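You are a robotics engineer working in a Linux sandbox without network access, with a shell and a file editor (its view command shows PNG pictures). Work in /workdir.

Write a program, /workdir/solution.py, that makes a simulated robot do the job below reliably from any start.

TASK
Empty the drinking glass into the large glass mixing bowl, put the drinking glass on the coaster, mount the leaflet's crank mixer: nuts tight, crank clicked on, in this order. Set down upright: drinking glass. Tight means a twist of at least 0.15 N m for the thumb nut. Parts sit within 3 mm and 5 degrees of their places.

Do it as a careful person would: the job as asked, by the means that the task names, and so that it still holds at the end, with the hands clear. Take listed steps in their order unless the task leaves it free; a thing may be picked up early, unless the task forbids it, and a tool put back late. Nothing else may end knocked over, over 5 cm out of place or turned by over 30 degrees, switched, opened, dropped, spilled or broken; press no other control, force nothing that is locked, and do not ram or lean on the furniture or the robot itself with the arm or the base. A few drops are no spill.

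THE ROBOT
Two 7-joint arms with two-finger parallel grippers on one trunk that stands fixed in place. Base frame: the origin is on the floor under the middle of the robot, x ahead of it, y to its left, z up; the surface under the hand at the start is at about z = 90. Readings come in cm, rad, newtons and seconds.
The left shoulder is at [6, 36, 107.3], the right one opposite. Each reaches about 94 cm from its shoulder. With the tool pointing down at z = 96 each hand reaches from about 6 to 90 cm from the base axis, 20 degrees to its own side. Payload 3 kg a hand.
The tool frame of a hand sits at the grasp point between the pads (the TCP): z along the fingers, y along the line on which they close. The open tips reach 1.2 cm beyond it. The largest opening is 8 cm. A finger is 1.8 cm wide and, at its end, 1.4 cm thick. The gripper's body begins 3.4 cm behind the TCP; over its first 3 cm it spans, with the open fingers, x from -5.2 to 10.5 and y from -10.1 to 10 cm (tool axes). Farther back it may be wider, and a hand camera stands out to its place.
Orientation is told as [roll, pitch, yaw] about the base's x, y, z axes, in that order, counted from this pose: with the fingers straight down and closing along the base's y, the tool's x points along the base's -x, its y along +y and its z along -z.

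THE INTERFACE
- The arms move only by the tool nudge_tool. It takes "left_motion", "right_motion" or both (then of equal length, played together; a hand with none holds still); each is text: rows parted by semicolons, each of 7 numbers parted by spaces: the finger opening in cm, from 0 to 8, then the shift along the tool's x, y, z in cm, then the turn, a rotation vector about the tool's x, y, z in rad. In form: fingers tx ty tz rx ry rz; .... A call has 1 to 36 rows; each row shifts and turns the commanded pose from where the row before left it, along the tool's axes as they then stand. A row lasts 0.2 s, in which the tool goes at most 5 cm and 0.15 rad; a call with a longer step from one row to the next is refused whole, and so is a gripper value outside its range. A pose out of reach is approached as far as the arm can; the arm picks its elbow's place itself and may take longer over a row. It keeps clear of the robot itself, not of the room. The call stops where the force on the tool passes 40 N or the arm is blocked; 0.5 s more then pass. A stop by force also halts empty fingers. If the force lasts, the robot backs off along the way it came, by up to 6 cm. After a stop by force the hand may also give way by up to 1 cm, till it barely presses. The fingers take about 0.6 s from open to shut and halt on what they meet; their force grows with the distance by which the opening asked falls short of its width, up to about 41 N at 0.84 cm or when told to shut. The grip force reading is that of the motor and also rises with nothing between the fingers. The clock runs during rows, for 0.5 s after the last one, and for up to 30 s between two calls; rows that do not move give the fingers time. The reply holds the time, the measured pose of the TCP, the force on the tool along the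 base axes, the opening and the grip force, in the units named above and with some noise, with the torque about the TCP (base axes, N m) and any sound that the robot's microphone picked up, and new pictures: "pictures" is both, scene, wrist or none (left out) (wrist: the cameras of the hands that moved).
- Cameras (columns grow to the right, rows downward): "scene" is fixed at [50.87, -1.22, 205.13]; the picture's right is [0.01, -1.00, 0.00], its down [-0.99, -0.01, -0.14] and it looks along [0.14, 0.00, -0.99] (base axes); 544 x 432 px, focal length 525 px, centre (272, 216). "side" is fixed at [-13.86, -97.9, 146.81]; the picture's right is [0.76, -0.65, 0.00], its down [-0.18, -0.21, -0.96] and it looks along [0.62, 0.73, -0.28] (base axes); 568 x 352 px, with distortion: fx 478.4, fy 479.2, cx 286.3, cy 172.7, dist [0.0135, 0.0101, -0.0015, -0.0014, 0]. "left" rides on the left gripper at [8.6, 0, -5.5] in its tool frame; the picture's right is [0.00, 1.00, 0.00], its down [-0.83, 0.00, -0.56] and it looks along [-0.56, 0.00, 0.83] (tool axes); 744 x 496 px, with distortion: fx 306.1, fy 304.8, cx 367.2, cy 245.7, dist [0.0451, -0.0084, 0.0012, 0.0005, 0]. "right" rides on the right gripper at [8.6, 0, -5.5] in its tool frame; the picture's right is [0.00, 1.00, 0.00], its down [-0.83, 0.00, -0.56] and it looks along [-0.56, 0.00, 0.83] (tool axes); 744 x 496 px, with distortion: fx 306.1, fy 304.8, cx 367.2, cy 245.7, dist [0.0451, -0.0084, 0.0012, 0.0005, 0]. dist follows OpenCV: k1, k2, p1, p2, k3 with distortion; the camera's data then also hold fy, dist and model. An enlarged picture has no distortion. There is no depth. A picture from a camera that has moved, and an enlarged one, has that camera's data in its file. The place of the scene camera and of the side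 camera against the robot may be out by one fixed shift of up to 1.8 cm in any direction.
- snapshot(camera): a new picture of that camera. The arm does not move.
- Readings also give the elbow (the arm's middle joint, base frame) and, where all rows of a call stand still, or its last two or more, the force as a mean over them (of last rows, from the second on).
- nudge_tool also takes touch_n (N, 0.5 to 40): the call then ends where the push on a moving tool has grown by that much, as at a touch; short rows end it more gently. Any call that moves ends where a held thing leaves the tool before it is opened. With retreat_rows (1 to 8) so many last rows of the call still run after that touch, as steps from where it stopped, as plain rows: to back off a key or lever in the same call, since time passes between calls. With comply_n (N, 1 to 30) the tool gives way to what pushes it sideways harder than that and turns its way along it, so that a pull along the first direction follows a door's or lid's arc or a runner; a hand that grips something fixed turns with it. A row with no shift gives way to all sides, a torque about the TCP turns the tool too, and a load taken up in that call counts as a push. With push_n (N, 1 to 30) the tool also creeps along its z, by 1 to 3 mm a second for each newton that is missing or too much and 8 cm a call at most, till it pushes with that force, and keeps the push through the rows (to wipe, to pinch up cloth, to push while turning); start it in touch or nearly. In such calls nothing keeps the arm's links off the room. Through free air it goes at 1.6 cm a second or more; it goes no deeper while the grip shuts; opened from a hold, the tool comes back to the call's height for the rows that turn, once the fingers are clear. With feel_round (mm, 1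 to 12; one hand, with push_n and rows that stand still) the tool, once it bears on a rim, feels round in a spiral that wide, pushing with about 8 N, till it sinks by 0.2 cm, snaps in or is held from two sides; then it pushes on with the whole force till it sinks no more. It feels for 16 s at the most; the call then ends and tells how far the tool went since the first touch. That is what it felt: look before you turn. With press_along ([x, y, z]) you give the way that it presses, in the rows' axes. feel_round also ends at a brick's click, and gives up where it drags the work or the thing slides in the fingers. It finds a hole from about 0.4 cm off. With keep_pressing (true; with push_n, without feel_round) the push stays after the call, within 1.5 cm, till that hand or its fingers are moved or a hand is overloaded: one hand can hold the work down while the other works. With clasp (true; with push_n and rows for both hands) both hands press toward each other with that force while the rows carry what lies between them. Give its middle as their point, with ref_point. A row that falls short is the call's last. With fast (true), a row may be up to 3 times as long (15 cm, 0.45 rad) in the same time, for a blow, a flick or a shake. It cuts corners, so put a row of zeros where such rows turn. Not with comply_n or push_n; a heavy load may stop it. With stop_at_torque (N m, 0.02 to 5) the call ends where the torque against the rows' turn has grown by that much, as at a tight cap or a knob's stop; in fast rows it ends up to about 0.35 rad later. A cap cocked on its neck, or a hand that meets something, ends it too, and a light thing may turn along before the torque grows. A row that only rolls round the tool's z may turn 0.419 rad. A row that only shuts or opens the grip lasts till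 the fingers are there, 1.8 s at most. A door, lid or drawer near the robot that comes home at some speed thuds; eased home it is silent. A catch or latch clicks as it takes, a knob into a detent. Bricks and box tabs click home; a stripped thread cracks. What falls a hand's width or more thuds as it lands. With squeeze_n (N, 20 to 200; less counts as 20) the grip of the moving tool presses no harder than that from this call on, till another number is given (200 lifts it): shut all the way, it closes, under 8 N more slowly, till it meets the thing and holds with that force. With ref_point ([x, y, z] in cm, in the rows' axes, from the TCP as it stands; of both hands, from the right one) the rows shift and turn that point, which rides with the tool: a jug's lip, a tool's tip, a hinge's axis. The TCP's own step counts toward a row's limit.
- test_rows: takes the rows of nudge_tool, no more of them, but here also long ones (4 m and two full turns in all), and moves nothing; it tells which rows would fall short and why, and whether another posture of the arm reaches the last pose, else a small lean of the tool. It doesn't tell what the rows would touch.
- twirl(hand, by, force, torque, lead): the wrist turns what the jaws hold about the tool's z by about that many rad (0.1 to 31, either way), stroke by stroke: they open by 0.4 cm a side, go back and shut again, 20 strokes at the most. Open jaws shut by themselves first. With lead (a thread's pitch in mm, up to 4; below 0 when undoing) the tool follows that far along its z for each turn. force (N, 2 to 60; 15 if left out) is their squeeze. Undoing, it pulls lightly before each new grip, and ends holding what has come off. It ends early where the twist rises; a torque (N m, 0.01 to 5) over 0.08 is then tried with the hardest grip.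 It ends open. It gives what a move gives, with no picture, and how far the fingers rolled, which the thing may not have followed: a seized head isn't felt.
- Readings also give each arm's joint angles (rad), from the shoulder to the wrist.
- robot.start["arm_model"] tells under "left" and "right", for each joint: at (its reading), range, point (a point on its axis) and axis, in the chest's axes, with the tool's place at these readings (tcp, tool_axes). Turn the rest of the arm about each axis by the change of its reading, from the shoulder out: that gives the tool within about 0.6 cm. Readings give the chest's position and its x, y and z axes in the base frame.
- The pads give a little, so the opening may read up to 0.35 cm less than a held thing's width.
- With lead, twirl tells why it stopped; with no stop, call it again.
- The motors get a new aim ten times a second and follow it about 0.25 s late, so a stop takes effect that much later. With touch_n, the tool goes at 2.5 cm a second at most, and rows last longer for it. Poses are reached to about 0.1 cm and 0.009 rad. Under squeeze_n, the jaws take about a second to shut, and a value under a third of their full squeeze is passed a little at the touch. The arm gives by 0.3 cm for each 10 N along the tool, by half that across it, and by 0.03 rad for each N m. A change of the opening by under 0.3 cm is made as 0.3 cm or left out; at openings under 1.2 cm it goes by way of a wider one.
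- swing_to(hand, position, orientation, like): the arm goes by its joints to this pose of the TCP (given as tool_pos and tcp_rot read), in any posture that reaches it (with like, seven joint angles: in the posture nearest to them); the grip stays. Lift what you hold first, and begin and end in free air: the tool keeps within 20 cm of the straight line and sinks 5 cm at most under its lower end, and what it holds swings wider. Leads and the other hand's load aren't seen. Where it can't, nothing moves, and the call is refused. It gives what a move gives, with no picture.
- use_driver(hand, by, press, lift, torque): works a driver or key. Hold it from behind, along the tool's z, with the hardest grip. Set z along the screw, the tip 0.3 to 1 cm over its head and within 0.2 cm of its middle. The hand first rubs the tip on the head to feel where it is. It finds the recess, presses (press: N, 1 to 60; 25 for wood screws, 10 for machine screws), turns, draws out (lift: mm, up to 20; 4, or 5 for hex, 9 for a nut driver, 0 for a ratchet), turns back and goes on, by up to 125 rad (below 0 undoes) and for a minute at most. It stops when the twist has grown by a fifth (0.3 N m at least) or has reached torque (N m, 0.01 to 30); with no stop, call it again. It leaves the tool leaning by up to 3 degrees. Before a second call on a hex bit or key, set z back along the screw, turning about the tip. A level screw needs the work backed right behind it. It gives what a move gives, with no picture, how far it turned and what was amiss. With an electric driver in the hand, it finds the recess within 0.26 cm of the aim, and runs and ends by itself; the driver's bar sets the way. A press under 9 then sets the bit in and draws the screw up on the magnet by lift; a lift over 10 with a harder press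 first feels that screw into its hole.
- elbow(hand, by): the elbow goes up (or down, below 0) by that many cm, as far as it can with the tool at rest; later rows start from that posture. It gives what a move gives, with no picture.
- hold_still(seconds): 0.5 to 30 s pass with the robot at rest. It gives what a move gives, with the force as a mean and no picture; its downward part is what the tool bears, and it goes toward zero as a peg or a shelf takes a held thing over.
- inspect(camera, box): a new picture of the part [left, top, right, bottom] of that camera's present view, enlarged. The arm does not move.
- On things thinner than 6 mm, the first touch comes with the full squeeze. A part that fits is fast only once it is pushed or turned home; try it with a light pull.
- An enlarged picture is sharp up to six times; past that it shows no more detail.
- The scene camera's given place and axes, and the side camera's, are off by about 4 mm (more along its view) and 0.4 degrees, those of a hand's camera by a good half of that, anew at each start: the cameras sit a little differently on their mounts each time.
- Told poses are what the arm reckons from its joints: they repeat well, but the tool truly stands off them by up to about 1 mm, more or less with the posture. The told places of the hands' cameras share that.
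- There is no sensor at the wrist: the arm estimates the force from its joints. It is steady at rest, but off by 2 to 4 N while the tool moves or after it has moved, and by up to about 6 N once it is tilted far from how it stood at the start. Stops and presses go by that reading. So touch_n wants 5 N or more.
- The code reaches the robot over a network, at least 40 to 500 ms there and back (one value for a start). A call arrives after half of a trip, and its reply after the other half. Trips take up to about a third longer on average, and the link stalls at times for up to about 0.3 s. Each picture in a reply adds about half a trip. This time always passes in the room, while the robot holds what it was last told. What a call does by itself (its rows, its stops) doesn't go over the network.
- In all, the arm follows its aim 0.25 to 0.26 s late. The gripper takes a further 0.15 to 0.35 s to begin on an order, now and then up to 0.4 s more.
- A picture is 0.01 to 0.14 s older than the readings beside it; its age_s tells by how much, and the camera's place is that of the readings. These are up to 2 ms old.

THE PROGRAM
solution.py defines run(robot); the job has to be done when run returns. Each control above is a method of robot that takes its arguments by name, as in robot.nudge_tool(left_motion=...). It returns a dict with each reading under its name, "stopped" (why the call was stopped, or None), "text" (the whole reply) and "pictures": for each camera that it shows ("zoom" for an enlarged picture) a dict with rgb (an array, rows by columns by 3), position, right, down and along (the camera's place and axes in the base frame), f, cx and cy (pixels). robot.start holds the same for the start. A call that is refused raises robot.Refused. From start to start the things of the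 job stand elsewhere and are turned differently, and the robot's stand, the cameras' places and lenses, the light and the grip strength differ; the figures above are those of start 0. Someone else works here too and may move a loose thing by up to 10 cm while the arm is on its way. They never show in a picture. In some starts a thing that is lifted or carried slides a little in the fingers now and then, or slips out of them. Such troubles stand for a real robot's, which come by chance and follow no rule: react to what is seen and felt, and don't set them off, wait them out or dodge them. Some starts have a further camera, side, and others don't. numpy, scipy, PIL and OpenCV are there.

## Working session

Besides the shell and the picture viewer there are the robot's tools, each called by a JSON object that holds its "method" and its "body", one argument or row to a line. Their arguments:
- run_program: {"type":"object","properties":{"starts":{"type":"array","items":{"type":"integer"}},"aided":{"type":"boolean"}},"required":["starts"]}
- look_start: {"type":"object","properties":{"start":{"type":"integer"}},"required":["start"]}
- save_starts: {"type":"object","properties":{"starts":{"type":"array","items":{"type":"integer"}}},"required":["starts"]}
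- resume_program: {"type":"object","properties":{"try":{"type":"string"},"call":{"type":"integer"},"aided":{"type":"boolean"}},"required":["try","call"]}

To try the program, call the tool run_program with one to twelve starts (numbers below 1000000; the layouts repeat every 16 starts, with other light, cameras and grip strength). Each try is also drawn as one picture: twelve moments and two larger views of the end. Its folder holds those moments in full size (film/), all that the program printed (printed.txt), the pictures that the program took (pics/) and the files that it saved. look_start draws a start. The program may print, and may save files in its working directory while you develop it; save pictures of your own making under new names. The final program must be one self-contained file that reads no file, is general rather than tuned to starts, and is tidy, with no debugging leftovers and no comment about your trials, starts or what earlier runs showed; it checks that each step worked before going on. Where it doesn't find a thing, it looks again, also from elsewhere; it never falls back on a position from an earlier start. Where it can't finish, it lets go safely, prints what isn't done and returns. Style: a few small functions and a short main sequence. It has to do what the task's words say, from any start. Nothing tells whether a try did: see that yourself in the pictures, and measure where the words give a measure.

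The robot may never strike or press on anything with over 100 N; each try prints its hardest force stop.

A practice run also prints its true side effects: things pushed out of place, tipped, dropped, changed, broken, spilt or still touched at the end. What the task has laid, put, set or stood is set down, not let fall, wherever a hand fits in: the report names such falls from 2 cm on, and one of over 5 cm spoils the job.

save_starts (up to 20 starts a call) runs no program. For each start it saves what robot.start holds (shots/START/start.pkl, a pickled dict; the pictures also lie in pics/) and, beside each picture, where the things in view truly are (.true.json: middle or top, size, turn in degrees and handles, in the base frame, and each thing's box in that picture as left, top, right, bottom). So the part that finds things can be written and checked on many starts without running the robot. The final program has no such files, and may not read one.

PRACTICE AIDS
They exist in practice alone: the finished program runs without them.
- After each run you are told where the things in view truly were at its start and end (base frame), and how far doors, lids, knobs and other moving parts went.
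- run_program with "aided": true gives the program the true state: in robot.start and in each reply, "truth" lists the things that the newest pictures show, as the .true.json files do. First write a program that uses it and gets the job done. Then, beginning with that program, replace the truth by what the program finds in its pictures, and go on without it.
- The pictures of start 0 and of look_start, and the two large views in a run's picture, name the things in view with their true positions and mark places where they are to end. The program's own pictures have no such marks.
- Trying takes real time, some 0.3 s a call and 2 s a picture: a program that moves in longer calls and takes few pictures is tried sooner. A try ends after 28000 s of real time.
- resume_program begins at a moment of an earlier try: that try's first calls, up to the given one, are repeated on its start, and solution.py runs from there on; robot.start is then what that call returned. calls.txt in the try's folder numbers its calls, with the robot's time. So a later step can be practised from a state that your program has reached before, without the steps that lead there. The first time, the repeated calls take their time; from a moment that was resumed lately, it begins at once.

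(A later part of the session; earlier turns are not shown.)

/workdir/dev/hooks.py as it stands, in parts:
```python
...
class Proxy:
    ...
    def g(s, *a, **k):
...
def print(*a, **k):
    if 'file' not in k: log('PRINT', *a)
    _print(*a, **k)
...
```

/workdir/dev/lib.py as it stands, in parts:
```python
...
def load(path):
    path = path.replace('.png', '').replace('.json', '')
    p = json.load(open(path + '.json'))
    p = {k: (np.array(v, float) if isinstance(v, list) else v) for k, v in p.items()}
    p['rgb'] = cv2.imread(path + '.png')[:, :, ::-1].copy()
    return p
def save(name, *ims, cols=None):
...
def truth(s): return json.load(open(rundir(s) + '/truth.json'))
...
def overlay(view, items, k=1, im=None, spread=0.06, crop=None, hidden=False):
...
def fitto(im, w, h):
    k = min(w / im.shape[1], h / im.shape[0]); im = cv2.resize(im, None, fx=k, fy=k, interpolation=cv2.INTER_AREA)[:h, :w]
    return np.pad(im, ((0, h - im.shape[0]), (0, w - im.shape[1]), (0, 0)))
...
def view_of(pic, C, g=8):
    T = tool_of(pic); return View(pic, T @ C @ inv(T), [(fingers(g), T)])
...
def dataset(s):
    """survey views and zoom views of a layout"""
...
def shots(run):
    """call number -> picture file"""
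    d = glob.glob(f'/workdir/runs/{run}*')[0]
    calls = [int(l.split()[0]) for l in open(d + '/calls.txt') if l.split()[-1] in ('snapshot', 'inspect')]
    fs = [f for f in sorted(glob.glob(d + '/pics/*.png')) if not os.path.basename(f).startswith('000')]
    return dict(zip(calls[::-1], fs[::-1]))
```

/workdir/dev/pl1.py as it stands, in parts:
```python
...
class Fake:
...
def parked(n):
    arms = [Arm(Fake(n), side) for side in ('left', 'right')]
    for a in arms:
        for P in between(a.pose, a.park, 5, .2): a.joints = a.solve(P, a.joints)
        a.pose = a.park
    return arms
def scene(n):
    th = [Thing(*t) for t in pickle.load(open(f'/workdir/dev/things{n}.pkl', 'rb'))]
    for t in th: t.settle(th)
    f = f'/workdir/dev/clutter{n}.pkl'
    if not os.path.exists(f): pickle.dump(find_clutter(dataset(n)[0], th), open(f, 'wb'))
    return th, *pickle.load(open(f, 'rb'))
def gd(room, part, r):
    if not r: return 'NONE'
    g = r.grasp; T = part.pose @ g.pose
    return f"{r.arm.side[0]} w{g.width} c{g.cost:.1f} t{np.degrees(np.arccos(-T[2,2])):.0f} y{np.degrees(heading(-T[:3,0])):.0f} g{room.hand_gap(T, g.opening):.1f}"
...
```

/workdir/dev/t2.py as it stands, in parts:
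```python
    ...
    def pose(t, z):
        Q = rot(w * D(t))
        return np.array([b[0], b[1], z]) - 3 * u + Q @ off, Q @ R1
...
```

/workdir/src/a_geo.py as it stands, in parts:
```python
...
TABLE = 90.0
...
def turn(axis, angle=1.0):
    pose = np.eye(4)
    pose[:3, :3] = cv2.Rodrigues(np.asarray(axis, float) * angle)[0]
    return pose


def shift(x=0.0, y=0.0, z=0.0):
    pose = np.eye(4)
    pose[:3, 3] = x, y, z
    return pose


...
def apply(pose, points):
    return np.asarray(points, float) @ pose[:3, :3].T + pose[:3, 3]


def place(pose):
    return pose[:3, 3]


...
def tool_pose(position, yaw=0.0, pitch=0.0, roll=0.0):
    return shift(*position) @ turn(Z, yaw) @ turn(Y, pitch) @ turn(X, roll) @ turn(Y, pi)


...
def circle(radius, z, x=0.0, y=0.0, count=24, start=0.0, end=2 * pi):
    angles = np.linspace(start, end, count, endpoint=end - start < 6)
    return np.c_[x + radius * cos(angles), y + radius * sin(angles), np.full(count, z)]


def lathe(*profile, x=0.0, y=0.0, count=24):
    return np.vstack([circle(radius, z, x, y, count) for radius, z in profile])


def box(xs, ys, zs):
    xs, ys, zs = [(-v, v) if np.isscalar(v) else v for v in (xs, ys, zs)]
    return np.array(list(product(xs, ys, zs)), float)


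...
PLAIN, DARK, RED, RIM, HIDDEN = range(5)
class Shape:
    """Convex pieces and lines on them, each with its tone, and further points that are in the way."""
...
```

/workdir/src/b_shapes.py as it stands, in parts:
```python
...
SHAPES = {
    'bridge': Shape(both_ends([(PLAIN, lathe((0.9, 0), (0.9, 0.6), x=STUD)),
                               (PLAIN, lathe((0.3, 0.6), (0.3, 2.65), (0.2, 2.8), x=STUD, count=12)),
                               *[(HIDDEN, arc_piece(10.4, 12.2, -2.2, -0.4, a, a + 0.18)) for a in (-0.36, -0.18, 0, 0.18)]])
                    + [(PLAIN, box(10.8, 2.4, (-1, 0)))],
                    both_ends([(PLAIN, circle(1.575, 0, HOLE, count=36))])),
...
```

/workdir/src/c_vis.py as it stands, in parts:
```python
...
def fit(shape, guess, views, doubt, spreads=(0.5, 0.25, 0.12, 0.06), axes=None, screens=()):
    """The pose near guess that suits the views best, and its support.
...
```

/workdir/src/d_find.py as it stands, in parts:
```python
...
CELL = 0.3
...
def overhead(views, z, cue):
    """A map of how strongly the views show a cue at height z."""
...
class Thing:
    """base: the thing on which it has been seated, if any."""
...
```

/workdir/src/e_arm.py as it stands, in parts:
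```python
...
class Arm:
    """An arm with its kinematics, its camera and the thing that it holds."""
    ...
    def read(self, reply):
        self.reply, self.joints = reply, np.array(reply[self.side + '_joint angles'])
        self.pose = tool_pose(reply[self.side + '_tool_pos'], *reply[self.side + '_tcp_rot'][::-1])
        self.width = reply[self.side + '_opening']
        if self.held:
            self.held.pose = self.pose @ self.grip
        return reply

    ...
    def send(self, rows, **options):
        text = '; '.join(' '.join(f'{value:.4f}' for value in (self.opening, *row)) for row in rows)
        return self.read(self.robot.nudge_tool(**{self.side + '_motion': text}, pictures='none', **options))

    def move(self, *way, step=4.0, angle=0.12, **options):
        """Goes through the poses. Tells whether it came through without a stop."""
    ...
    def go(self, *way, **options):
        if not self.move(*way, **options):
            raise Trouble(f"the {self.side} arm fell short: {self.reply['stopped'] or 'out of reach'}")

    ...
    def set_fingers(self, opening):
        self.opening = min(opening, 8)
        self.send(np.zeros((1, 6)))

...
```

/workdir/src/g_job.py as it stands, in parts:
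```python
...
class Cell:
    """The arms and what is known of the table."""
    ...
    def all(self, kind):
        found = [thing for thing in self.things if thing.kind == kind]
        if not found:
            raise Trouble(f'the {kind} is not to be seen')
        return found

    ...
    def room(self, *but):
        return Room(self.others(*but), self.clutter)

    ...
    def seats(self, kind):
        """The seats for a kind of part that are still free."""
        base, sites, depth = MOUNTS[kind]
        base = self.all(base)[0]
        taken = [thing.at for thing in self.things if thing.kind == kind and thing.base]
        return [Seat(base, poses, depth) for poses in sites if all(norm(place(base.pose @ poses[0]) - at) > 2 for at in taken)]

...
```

View /workdir/pics/m.png

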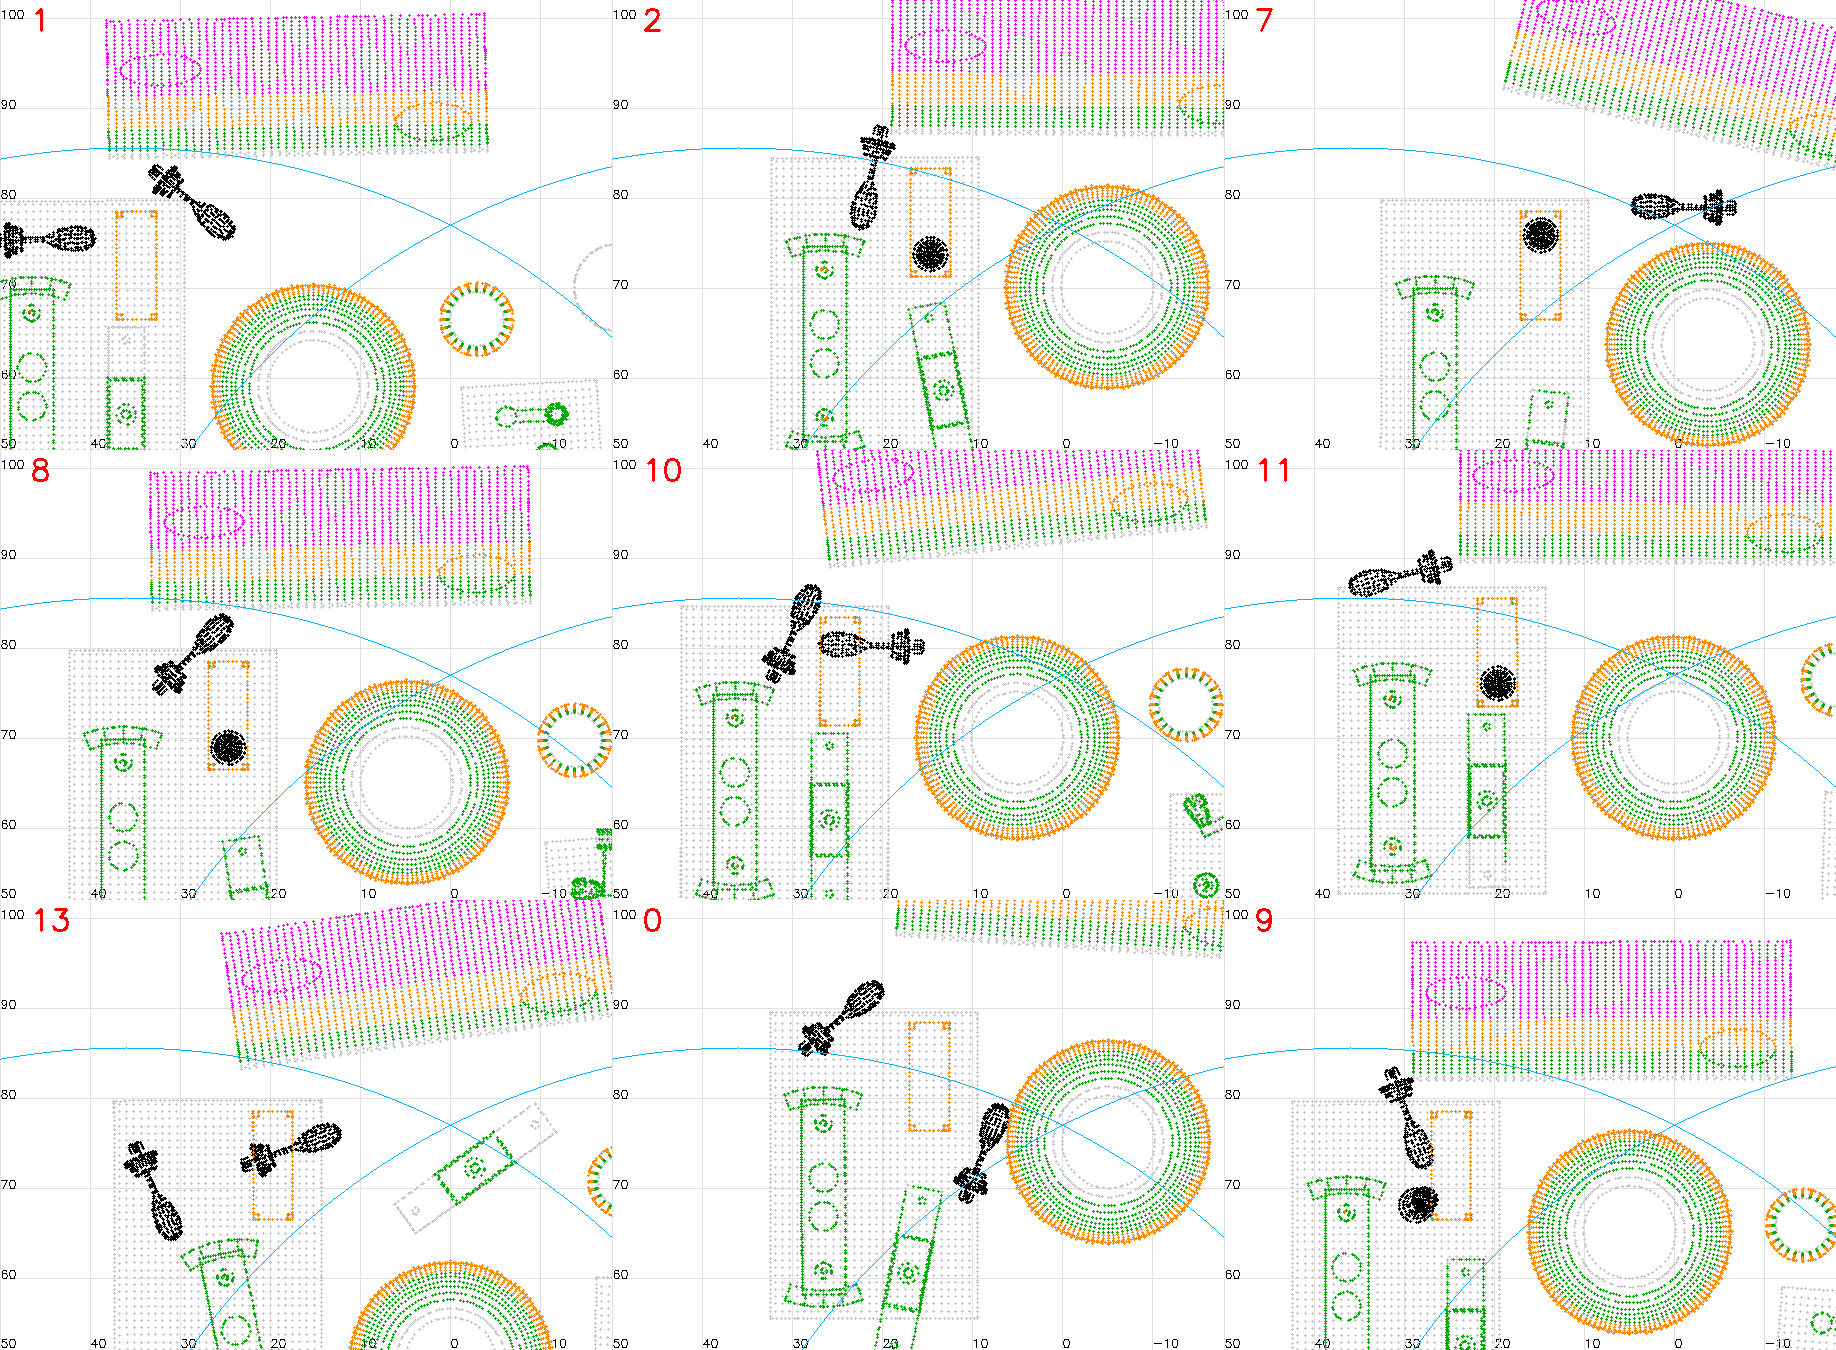

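```bash
cd /workdir/dev; cat pl2.py; ls *.pkl | tr '\n' ' '
```

```text
from pl1 import *
from collections import Counter
def why(room, arm, part, g):
    tool = part.pose @ g.pose; entry = way_in(tool, g)
    route = room.route(arm, arm.joints, arm.pose, entry[0], g.opening)
    if not route: return 'route'
    if room.trace(arm, route[1], entry, g.opening) is None: return 'entry'
    return 'ok' if plan_fetch(room, arm, part, g) else 'lift'
def blocker(th, part, tool, op):
    return min([(Room([t, Thing('nut', shift(0,0,90))], np.zeros((0,3))).hand_gap(tool, op), t.kind) for t in th if t is not part])[1]
for spec in sys.argv[1:]:
    n, kind, i = spec.split(':'); n = int(n)
    th = [Thing(*t) for t in pickle.load(open(f'things{n}.pkl', 'rb'))]; arms = parked(n)
    get = lambda k: [t for t in th if t.kind == k]
    bowl = get('bowl')[0]
    get('glass')[0].pose = get('coaster')[0].pose @ shift(z=.6); get('bridge')[0].pose = shift(*bowl.at[:2], 101.3) @ turn(Z, pi / 2)
    part = get(kind)[int(i)]
    th = [t for t in th if not (t.kind == 'beater' and t is not part and (t.pose[2, 2] > .7 or kind != 'beater'))]
    room = Room([t for t in th if t is not part], np.zeros((0, 3)))
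    C = Counter(); best = []
    for g in GRASPS[kind]:
        tool = part.pose @ g.pose
        if tool[2, 2] > -.3: continue
        gap = room.hand_gap(tool, g.opening); st = min(max(map(a.stretch, way_in(tool, g))) for a in arms)
        best.append((round(gap, 2), round(st), g.width, round(np.degrees(np.arccos(-tool[2, 2]))), round(np.degrees(heading(-tool[:3, 0]))), tool, g.opening))
        if gap > .25:
            for arm in arms:
                if max(map(arm.stretch, way_in(tool, g))) < 80.3: C[g.width, arm.side[0], why(room, arm, part, g)] += 1
                elif arm.side == 'left': C[g.width, 'l', 'far'] += 1
    best.sort(key=lambda b: -b[0])
    print(spec, part.at.round(1), part.pose[:3, 2].round(2), dict(C)); print('    ', [(*map(float, b[:5]), blocker(th, part, b[5], b[6])[:6]) for b in best if b[1] < 80.3][:4], flush=True)
cal1.pkl clutter0.pkl clutter1.pkl clutter10.pkl clutter11.pkl clutter12.pkl clutter13.pkl clutter14.pkl clutter15.pkl clutter2.pkl clutter3.pkl clutter4.pkl clutter5.pkl clutter6.pkl clutter7.pkl clutter8.pkl clutter9.pkl things0.pkl things1.pkl things10.pkl things11.pkl things12.pkl things13.pkl things14.pkl things15.pkl things2.pkl things3.pkl things4.pkl things5.pkl things6.pkl things7.pkl things8.pkl things9.pkl 
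```

```bash
cd /workdir/dev; cat > pl3.py <<'E'
from pl1 import *
def make(n, heights=(2, 4.3, 6.4)):
    th, clutter, places = scene(n)
    c = Cell(Fake(n)); c.arms = parked(n); c.things = th; c.places = places
    xy = np.unique(clutter[:, :2], axis=0); c.clutter = np.vstack([np.c_[xy, np.full(len(xy), 90 + z)] for z in heights])
    return c
def skew(g): return np.degrees(np.arcsin(abs(g.pose[2, 1])))
if __name__ == '__main__':
  for n in map(int, sys.argv[1:]):
    c = make(n); out = []
    for kind in ('glass', 'bridge', 'beater', 'beater', 'gearbox', 'nut', 'nut', 'crank'):
        loose = [p for p in c.all(kind) if not p.base]; t0 = time.time()
        try:
            part, plan = c.plan(loose); txt = gd(c.room(part), part, plan) + f' m{int(plan.grasp.mounts)} sk{skew(plan.grasp):.0f}'
        except Trouble: part, txt = loose[0], 'NONE'
        seat = c.seats(kind)[0]; part.pose, part.base = seat.base.pose @ seat.poses[0], seat.base
        if kind in ('beater', 'crank') or 'g1.' not in txt or ' m0' in txt: out.append(f'{kind[:3]}: {txt} {time.time() - t0:.0f}s')
    print(n, ' | '.join(out), flush=True)
E
export OMP_NUM_THREADS=1; python pl3.py 0 1 2 3 4 5 6 7 > a.txt & python pl3.py 8 9 10 11 12 13 14 15 > b.txt; wait; cat a.txt b.txt
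```

```text
0 bri: NONE 0s | bea: l w1.4 c0.4 t42 y130 g0.9 m1 sk0 1s | bea: l w1.4 c0.5 t26 y159 g0.6 m0 sk0 3s | cra: r w2.35 c0.1 t16 y19 g1.5 m0 sk0 0s
1 bri: NONE 0s | bea: l w3.7 c0.1 t3 y-89 g1.5 m0 sk0 1s | bea: l w2.8 c0.4 t17 y-121 g1.0 m0 sk9 1s | cra: r w2.2 c0.0 t0 y93 g1.5 m1 sk0 0s
2 bri: NONE 0s | bea: l w1.4 c0.0 t0 y0 g1.5 m1 sk0 0s | bea: l w2.8 c1.2 t27 y-57 g1.1 m0 sk45 2s | cra: r w2.35 c0.1 t15 y-80 g1.5 m0 sk0 0s
3 bri: l w4.8 c0.6 t0 y-0 g0.3 m1 sk0 0s | bea: l w2.8 c0.3 t15 y-55 g1.1 m0 sk0 0s | bea: r w1.8 c0.7 t7 y-160 g1.1 m0 sk90 1s | cra: r w2.35 c0.1 t8 y16 g1.5 m0 sk0 11s
4 bri: l w4.8 c0.6 t0 y-0 g0.3 m1 sk0 0s | bea: l w1.4 c0.0 t1 y14 g1.5 m1 sk0 0s | bea: l w1.4 c0.0 t3 y31 g1.5 m1 sk0 0s | cra: r w2.35 c0.1 t14 y-34 g1.5 m0 sk0 0s
5 bri: NONE 0s | bea: r w1.4 c0.4 t46 y-85 g1.5 m1 sk0 0s | bea: l w1.8 c0.7 t49 y113 g1.3 m0 sk90 2s | cra: r w1.9 c0.4 t16 y-91 g1.5 m0 sk90 10s
6 bri: NONE 0s | bea: l w1.4 c0.0 t1 y1 g1.5 m1 sk0 0s | bea: l w2.8 c0.3 t1 y5 g1.4 m0 sk0 0s | cra: r w2.35 c0.0 t17 y29 g1.5 m0 sk0 0s
7 bri: NONE 0s | bea: l w1.4 c0.0 t1 y-0 g1.5 m1 sk0 0s | bea: l w2.8 c0.9 t10 y-118 g0.7 m0 sk27 2s | cra: r w2.2 c0.0 t0 y-81 g1.5 m1 sk0 0s
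8 bri: NONE 0s | bea: l w1.4 c0.0 t1 y-0 g1.5 m1 sk0 0s | bea: l w3.7 c0.4 t42 y118 g1.2 m0 sk20 1s | cra: r w2.35 c0.0 t14 y-91 g1.0 m0 sk0 2s
9 bri: NONE 0s | bea: l w1.4 c0.0 t9 y-46 g1.5 m1 sk0 0s | bea: l w3.7 c0.5 t10 y10 g1.4 m0 sk10 1s | cra: r w2.2 c0.0 t0 y87 g1.5 m1 sk0 0s
10 bri: NONE 0s | bea: l w1.8 c0.8 t35 y75 g1.5 m0 sk83 2s | bea: NONE 2s | cra: r w2.35 c0.0 t8 y25 g1.5 m0 sk0 5s
11 bri: l w4.8 c0.2 t20 y0 g0.4 m1 sk0 0s | bea: l w1.4 c0.0 t0 y2 g1.5 m1 sk0 0s | bea: l w2.8 c0.3 t14 y104 g1.5 m0 sk0 0s | cra: r w2.35 c0.0 t0 y-26 g1.5 m0 sk0 7s
12 bri: l w4.8 c0.6 t0 y-0 g0.3 m1 sk0 0s | bea: l w1.4 c0.0 t1 y-0 g1.5 m1 sk0 0s | bea: l w1.4 c0.0 t1 y15 g1.5 m1 sk0 0s | cra: r w2.35 c0.0 t15 y-97 g1.5 m0 sk0 1s
13 bea: l w1.4 c0.7 t20 y-152 g1.3 m1 sk0 1s | bea: r w2.8 c0.8 t46 y-89 g1.2 m0 sk18 7s | cra: r w2.2 c0.0 t0 y90 g1.5 m1 sk0 0s
14 bri: NONE 0s | bea: l w1.4 c0.0 t1 y0 g1.5 m1 sk0 0s | bea: l w1.4 c0.0 t1 y-0 g1.5 m1 sk0 0s | cra: r w2.35 c0.0 t2 y-74 g1.5 m0 sk0 3s
15 bri: NONE 0s | bea: l w1.4 c0.7 t22 y51 g1.5 m1 sk0 0s | bea: l w2.8 c0.3 t12 y-46 g1.2 m0 sk0 0s | cra: r w2.2 c0.0 t0 y-85 g1.5 m1 sk0 0s
```

```bash
cd /workdir/dev; cat > t9.py <<'E'
from pl1 import *
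ims = []
for n in (0, 5, 9, 13):
    th = [Thing(*t) for t in pickle.load(open(f'things{n}.pkl', 'rb'))]; sv = dataset(n)[0]
    b = overhead(sv, TABLE + 2, 'busy'); im = np.dstack([(b * 255).astype(np.uint8)] * 3); im[b > .55, 2] = 0
    px = lambda p: (int((p[1] + 72) / CELL), int((p[0] - 26) / CELL))
    for t in truth(n):
        if t['name'] in ('balloon whisk', 'tablespoon', 'paprika jar', 'rubber spatula', 'little glass dish', 'small glass bowl', 'pastry brush', 'lid', 'kitchen scale'):
            c = apply(shift(*t['centre']) @ turn(Z, radians(t['yaw'])), box(t['size'][0] / 2, t['size'][1] / 2, (0, 0)))[[0, 2, 6, 4]]
            cv2.polylines(im, [np.array([px(p) for p in c])], True, (255, 0, 0), 1)
    ims.append(cv2.resize(im[::-1, ::-1], None, fx=1.6, fy=1.6))
save('m', *ims, cols=2)
E
OMP_NUM_THREADS=1 python t9.py
```

```text
(no output)
```

View /workdir/pics/m.png

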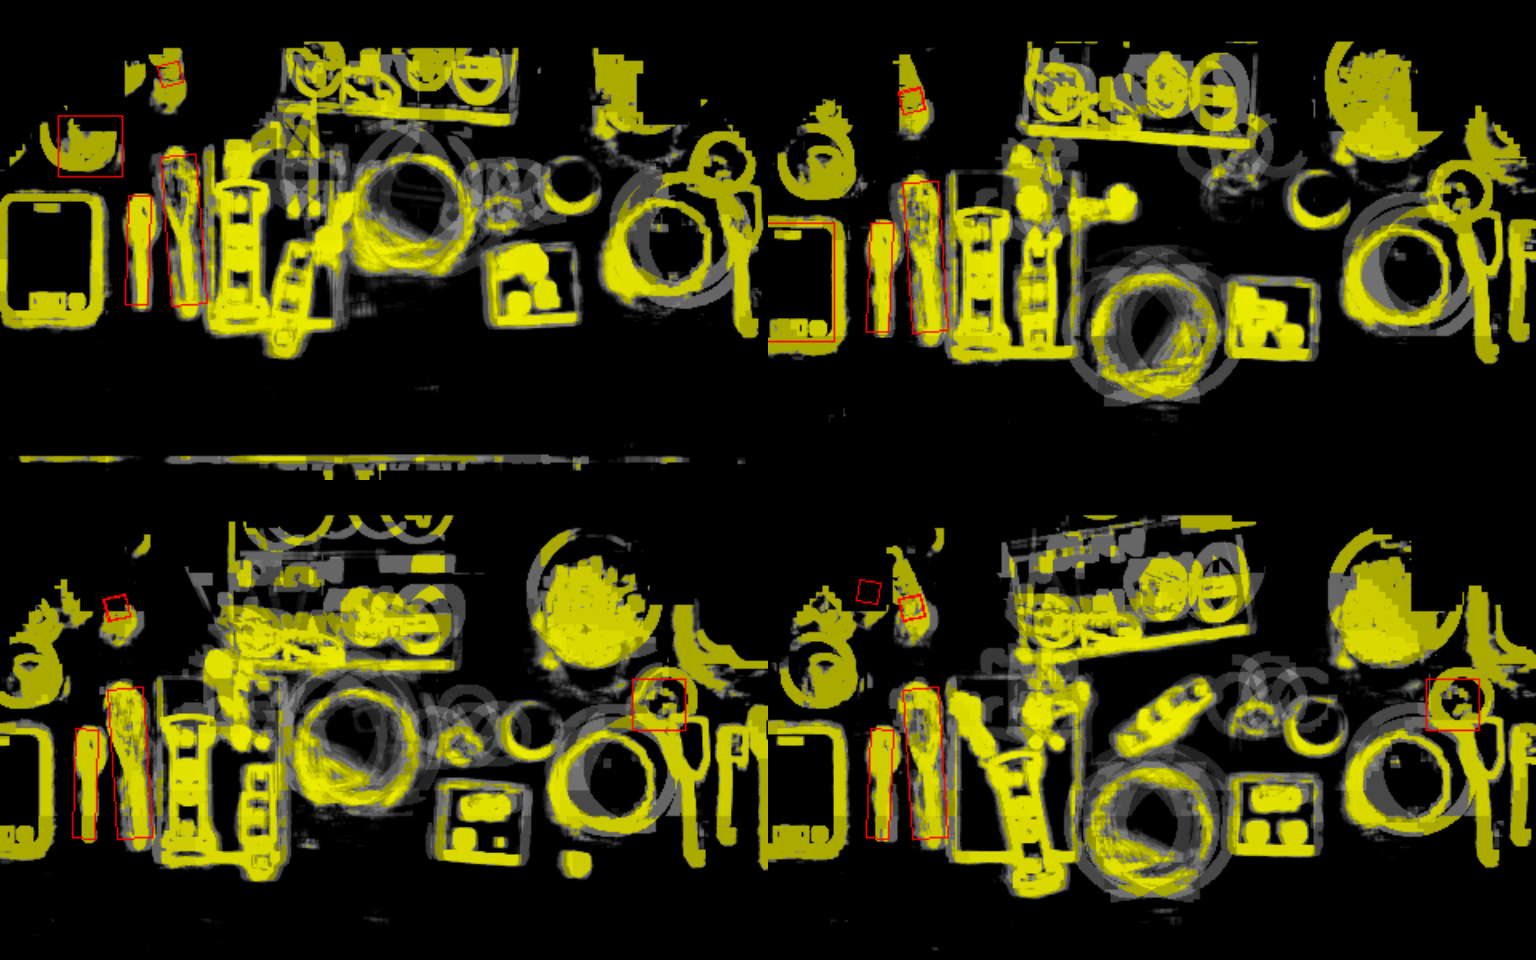

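```bash
cd /workdir; cat src/a_geo.py src/b_shapes.py src/c_vis.py src/d_find.py src/e_arm.py > solution.py; cat >> solution.py <<'E'

np.set_printoptions(precision=2, suppress=True, linewidth=200)
def run(robot):
    L, R = Arm(robot, 'left'), Arm(robot, 'right')
    f = open('log.txt', 'w')
    def log(*a): print(*a, file=f, flush=True)
    def short(r): return [l for l in r['text'].split('\n') if not l.startswith(('left_', 'right_', 'chest', 'clock'))]
    for a in (L, R): a.go(a.park); log('park', a.side, a.joints)
    r = robot.test_rows(left_motion='8 0 0 5 0 0 0; 8 -10 0 0 0 0 0'); log({k: v for k, v in r.items() if k != 'pictures'})
    r = robot.test_rows(left_motion='8 0 0 5 0 0 0; 8 -90 0 0 0 0 0; 8 90 0 0 0 0 3'); log({k: v for k, v in r.items() if k != 'pictures'})
    R.go(tool_pose((62, -8.2, 125))); R.set_fingers(4)
    for lean in (0.45,):
        L.set_fingers(6)
        L.move(tool_pose((62, 20, 125), -pi / 2) @ turn(Y, lean)); log('L', L.pose, L.joints, short(L.reply))
        L.move(tool_pose((62, 8.2, 124.2), -pi / 2) @ turn(Y, -lean)); log('L', L.pose, L.joints, short(L.reply))
    for k in range(2):
        n = int((R.joints[6] + 3.2) / 0.4)
        r = R.send([(0, 0, 0, 0, 0, -0.4)] * n); log('back', r['clock'], place(R.pose), R.joints, r['right_moment'], short(r))
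        r = R.send([(0, 0, 0, 0, 0, 0.4)] * 12, stop_at_torque=(0.12, 0.05)[k]); log('roll', r['clock'], place(R.pose), R.joints, r['right_moment'], short(r))
    r = R.send([(0, 0, 0, 0, 0, -0.05)] * 20, stop_at_torque=0.05); log('slow', r['clock'], place(R.pose), R.joints, r['right_moment'], short(r))
    r = R.send([(0, 0, 0, 0, 0, 0.05)] * 10, stop_at_torque=0.05); log('slow', r['clock'], place(R.pose), R.joints, r['right_moment'], short(r))
    L.go(tool_pose((62, 20, 125), -pi / 2))
    r = L.read(robot.swing_to(hand='left', position=list(place(L.park)), orientation=[0, 0, 0], like=[0, 0, 0, 2, 0, 1.2, 0])); log('swing', r['clock'], L.joints, short(r))
    r = R.read(robot.swing_to(hand='right', position=list(place(R.park)), orientation=[0, 0, 0], like=[0, 0, 0, 2, 0, 1.2, 0])); log('swing', r['clock'], R.joints, short(r))
E
```

```text
(no output)
```

{"method": "run_program", "body": {
  "starts": [3],
  "aided": true
}}

```text
start 3: the program ran to its end; ended at 35 s after 18 calls; force stops 0; side effects: none; picture: runs/018_start3/film.png
truly, at the start (base frame, cm): drinking glass middle [78.6, -12.5, 95.4], turned -86.0 degrees; large glass mixing bowl middle [75.0, 5.0, 95.2], turned -90.0 degrees; coaster top [85.4, -27.7, 90.5], turned -102.0 degrees; mixer bridge middle [69.0, 36.5, 93.3], turned 0.0 degrees; beater middle [60.6, 1.3, 91.7], turned 19.0 degrees; beater middle [61.3, 17.1, 92.1], turned 39.0 degrees; gearbox middle [65.9, 26.0, 93.1], turned 0.0 degrees; thumb nut middle [58.0, -15.9, 91.6], turned -85.0 degrees; thumb nut middle [58.6, -22.8, 91.6], turned -85.0 degrees; crank middle [63.9, -18.1, 92.0], turned -75.0 degrees
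truly, at the end (base frame, cm): drinking glass middle [78.6, -12.5, 95.4], turned -86.0 degrees; large glass mixing bowl middle [75.0, 5.0, 95.2], turned -90.0 degrees; coaster top [85.4, -27.7, 90.5], turned -102.0 degrees; mixer bridge middle [69.0, 36.5, 93.3], turned 0.0 degrees; beater middle [60.6, 1.3, 91.7], turned 19.0 degrees; beater middle [61.3, 17.1, 92.1], turned 39.0 degrees; gearbox middle [65.9, 26.0, 93.1], turned 0.0 degrees; thumb nut middle [58.0, -15.9, 91.6], turned -85.0 degrees; thumb nut middle [58.6, -22.8, 91.6], turned -85.0 degrees; crank middle [63.9, -18.1, 92.0], turned -75.0 degrees
```

```bash
cd /workdir; cat runs/018*/log.txt | cut -c1-900
```

```text
park left [ 0.08 -0.81 -0.23  2.3  -0.17  1.64 -0.1 ]
park right [-0.01 -0.8  -0.18  2.3  -0.13  1.63 -0.14]
{'stopped': None, 'text': 'every row is in reach', 'every row is in reach': '', 'truth': [{'name': 'drinking glass', 'centre': [78.6, -12.5, 95.4], 'size': [8.2, 8.2, 10.8], 'yaw': -86.0, 'tilt': 0, 'foot_top_z': [90.0, 100.8]}, {'name': 'large glass mixing bowl', 'centre': [75.0, 5.0, 95.2], 'size': [22.8, 22.8, 10.3], 'yaw': -90.0, 'tilt': 0, 'foot_top_z': [90.0, 100.3]}, {'name': 'coaster', 'top': [85.4, -27.7, 90.5], 'size': [8.0, 8.0], 'yaw': -102.0}, {'name': 'mixer bridge', 'centre': [69.0, 36.5, 93.3], 'size': [24.4, 8.7, 5.0], 'yaw': 0.0, 'tilt': 0, 'foot_top_z': [90.8, 95.8]}, {'name': 'beater', 'centre': [60.6, 1.3, 91.7], 'size': [3.8, 3.8, 11.9], 'yaw': 19.0, 'tilt': 86, 'foot_top_z': [89.4, 93.9]}, {'name': 'beater', 'centre': [61.3, 17.1, 92.1], 'size': [3.8, 3.8, 11.9], 'yaw': 39.0, 'tilt': 92, 'foot_top_z': [89.2, 95.0]}, {'name': 'gearbox', 'centre': [65.9, 26.0, 93.1],
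{'stopped': None, 'text': 'left hand would fall short: row 2, 3 (row 2: the arm is stretched; short by 47.1 cm and 0.0 rad; another posture of the arm reaches the last pose)', 'left hand would fall short': 'row 2, 3 (row 2: the arm is stretched; short by 47.1 cm and 0.0 rad; another posture of the arm reaches the last pose)', 'truth': [{'name': 'drinking glass', 'centre': [78.6, -12.5, 95.4], 'size': [8.2, 8.2, 10.8], 'yaw': -86.0, 'tilt': 0, 'foot_top_z': [90.0, 100.8]}, {'name': 'large glass mixing bowl', 'centre': [75.0, 5.0, 95.2], 'size': [22.8, 22.8, 10.3], 'yaw': -90.0, 'tilt': 0, 'foot_top_z': [90.0, 100.3]}, {'name': 'coaster', 'top': [85.4, -27.7, 90.5], 'size': [8.0, 8.0], 'yaw': -102.0}, {'name': 'mixer bridge', 'centre': [69.0, 36.5, 93.3], 'size': [24.4, 8.7, 5.0], 'yaw': 0.0, 'tilt': 0, 'foot_top_z': [90.8, 95.8]}, {'name': 'beater', 'centre': [60.6, 1.3, 91.7], 'size': [3
L [[  0.     1.    -0.    62.01]
 [  0.9    0.     0.43  20.  ]
 [  0.43  -0.    -0.9  124.97]
 [  0.     0.     0.     1.  ]] [ 0.45  0.2  -0.02  1.36 -0.41  1.76 -1.18] ["left joints allow a turn about the tool's z of: [2.443, -3.316]"]
L [[  0.     1.    -0.    62.04]
 [  0.9   -0.    -0.43   8.23]
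 [ -0.43   0.    -0.9  124.21]
 [  0.     0.     0.     1.  ]] [ 0.32  0.1   0.02  1.58  0.43  1.33 -1.31] ["left joints allow a turn about the tool's z of: [2.269, -3.316]"]
back 17.8 [ 62.09  -8.31 124.92] [-0.01  0.28  0.58  1.28 -0.16  1.62 -3.06] [-0.06, 0.28, 0.02] ["right joints allow a turn about the tool's z of: [5.236, -0.524]"]
roll 20.8 [ 62.05  -8.3  124.97] [ 0.35  0.25  0.14  1.29 -0.04  1.61  1.69] [-0.03, 0.31, 0.05] ["right joints allow a turn about the tool's z of: [0.349, -5.411]"]
back 23.8 [ 62.09  -8.31 124.94] [ 0.02  0.28  0.55  1.28 -0.15  1.62 -3.06] [-0.21, 0.21, -0.03] ["right joints allow a turn about the tool's z of: [5.236, -0.524]"]
roll 26.1 [ 62.14  -8.36 124.91] [ 0.24  0.26  0.27  1.28 -0.07  1.61 -0.16] [0.04, 0.11, -0.02] ["right joints allow a turn about the tool's z of: [2.269, -3.491]", 'stopped in row 9 (right hand): the torque grew by the amount asked; the commanded pose is now the measured one']
slow 27.2 [ 62.1   -8.31 124.92] [ 0.24  0.26  0.27  1.28 -0.07  1.61 -0.23] [0.01, 0.1, -0.07] ["right joints allow a turn about the tool's z of: [2.269, -3.491]", 'stopped in row 3 (right hand): the torque grew by the amount asked; the commanded pose is now the measured one']
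slow 28.4 [ 62.12  -8.35 124.92] [ 0.24  0.26  0.27  1.28 -0.07  1.61 -0.13] [-0.09, 0.15, -0.01] ["right joints allow a turn about the tool's z of: [2.269, -3.491]", 'stopped in row 4 (right hand): the torque grew by the amount asked; the commanded pose is now the measured one']
swing 32.0 [-0.33 -0.79  0.02  2.3   0.01  1.62 -0.31] []
swing 34.5 [-0.33 -0.78  0.01  2.3   0.01  1.62 -0.32] []
```

```bash
cd /workdir/dev; cat > gl.py <<'E'
from lib import *
import re
def views_of(run, pat):
    d = glob.glob(f'/workdir/runs/{run}')[0]; S = shots(run)
    st = pickle.load(open(sorted(glob.glob(d + '/state_*.pkl'))[0], 'rb')); C = {a['side']: a['correction'] for a in st['arms']}
    out = []
    for l in open(d + '/log.txt'):
        m = re.match(r'\[(\d+)\]\s+(' + pat + r').*at \[(.*?)\].*ERR \[(.*?)\]', l)
        if m:
            n = int(m[1]); f = S[n]; p = load(f); side = 'left' if 'left' in os.path.basename(f) else 'right'
            at, err = [np.array(s.split(), float) for s in m.groups()[-2:]]
            out.append((n, m[2], view_of(p, C[side], 8 if 'meas' in m[2] else 7.6), at - err))
    return out
if __name__ == '__main__':
  ims = []
  for run in ('015_start12', '016_start0', '016_start2', '016_start5', '016_start9'):
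    V = views_of(run, 'meas glass|held glass')[:3]
    for n, tag, v, true in V:
        res = []
        for r, z in ((3.98, 10.7), (4.0, 10.8), (4.05, 10.75), (4.0, 10.9), (4.1, 10.8)):
            sh = Shape([(HIDDEN, lathe((3, 0), (4.06, 10.6)))], [(RIM, circle(r, z, count=72))])
            P, sc = fit(sh, shift(*true[:2], 90), [v], [.6, .6, .01, .001, .001, .1])
            res.append(f'{sc:.2f}{(place(P)[:2] - true[:2]).round(2)}')
        print(run[-2:], n, tag[:4], ' '.join(res))
        if tag == 'meas glass': ims.append(fitto(overlay(v, [(SHAPES['glass'], shift(*true[:2], 90))], k=2, crop=30), 760, 330))
  save('m', *ims, cols=2)
E
OMP_NUM_THREADS=1 python gl.py
```

```text
12 21 meas 0.45[0.17 0.1 ] 0.50[0.11 0.1 ] 0.49[0.21 0.11] 0.47[0.02 0.11] 0.41[0.22 0.11]
12 24 meas 0.56[ 0.27 -0.01] 0.70[0.1  0.12] 0.68[0.23 0.11] 0.65[-0.03  0.1 ] 0.70[0.22 0.12]
12 26 held 0.56[0.27 0.02] 0.70[0.1  0.14] 0.69[0.22 0.14] 0.65[-0.03  0.11] 0.69[0.23 0.14]
t0 21 meas 0.64[ 0.18 -0.03] 0.73[ 0.17 -0.05] 0.68[ 0.21 -0.09] 0.59[ 0.13 -0.08] 0.43[ 0.2  -0.17]
t0 24 meas 0.58[ 0.32 -0.04] 0.68[ 0.16 -0.06] 0.68[ 0.26 -0.12] 0.60[0.04 0.02] 0.64[ 0.26 -0.1 ]
t0 27 held 0.59[ 0.33 -0.02] 0.69[ 0.17 -0.03] 0.70[ 0.28 -0.09] 0.59[0.06 0.04] 0.63[ 0.29 -0.07]
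t2 21 meas 0.56[0.02 0.01] 0.67[0.02 0.  ] 0.65[ 0.07 -0.03] 0.57[-0.02 -0.04] 0.44[ 0.06 -0.11]
t2 24 meas 0.53[ 0.11 -0.13] 0.65[-0.01  0.01] 0.66[ 0.11 -0.02] 0.63[-0.15  0.01] 0.65[ 0.1  -0.05]
t2 27 held 0.55[0.16 0.05] 0.68[0.01 0.01] 0.68[ 0.13 -0.02] 0.63[-0.12  0.02] 0.66[ 0.13 -0.03]
t5 21 meas 0.37[0.1  0.04] 0.38[0.01 0.08] 0.39[0.11 0.1 ] 0.40[-0.09  0.12] 0.43[0.1  0.15]
t5 24 meas 0.39[0.44 0.06] 0.40[0.3  0.08] 0.40[0.43 0.07] 0.44[0.13 0.08] 0.42[0.4  0.08]
t5 27 held 0.38[0.44 0.05] 0.40[0.29 0.09] 0.41[0.42 0.08] 0.44[0.12 0.08] 0.42[0.39 0.05]
t9 21 meas 0.42[0.07 0.04] 0.49[-0.    0.01] 0.49[0.1  0.01] 0.47[-0.09  0.03] 0.44[0.11 0.04]
t9 24 meas 0.55[0.22 0.13] 0.65[0.08 0.05] 0.63[0.21 0.07] 0.67[-0.06  0.01] 0.69[0.19 0.  ]
t9 27 held 0.54[ 0.23 -0.13] 0.64[0.06 0.05] 0.62[0.19 0.07] 0.68[-0.09  0.  ] 0.71[ 0.17 -0.01]
```

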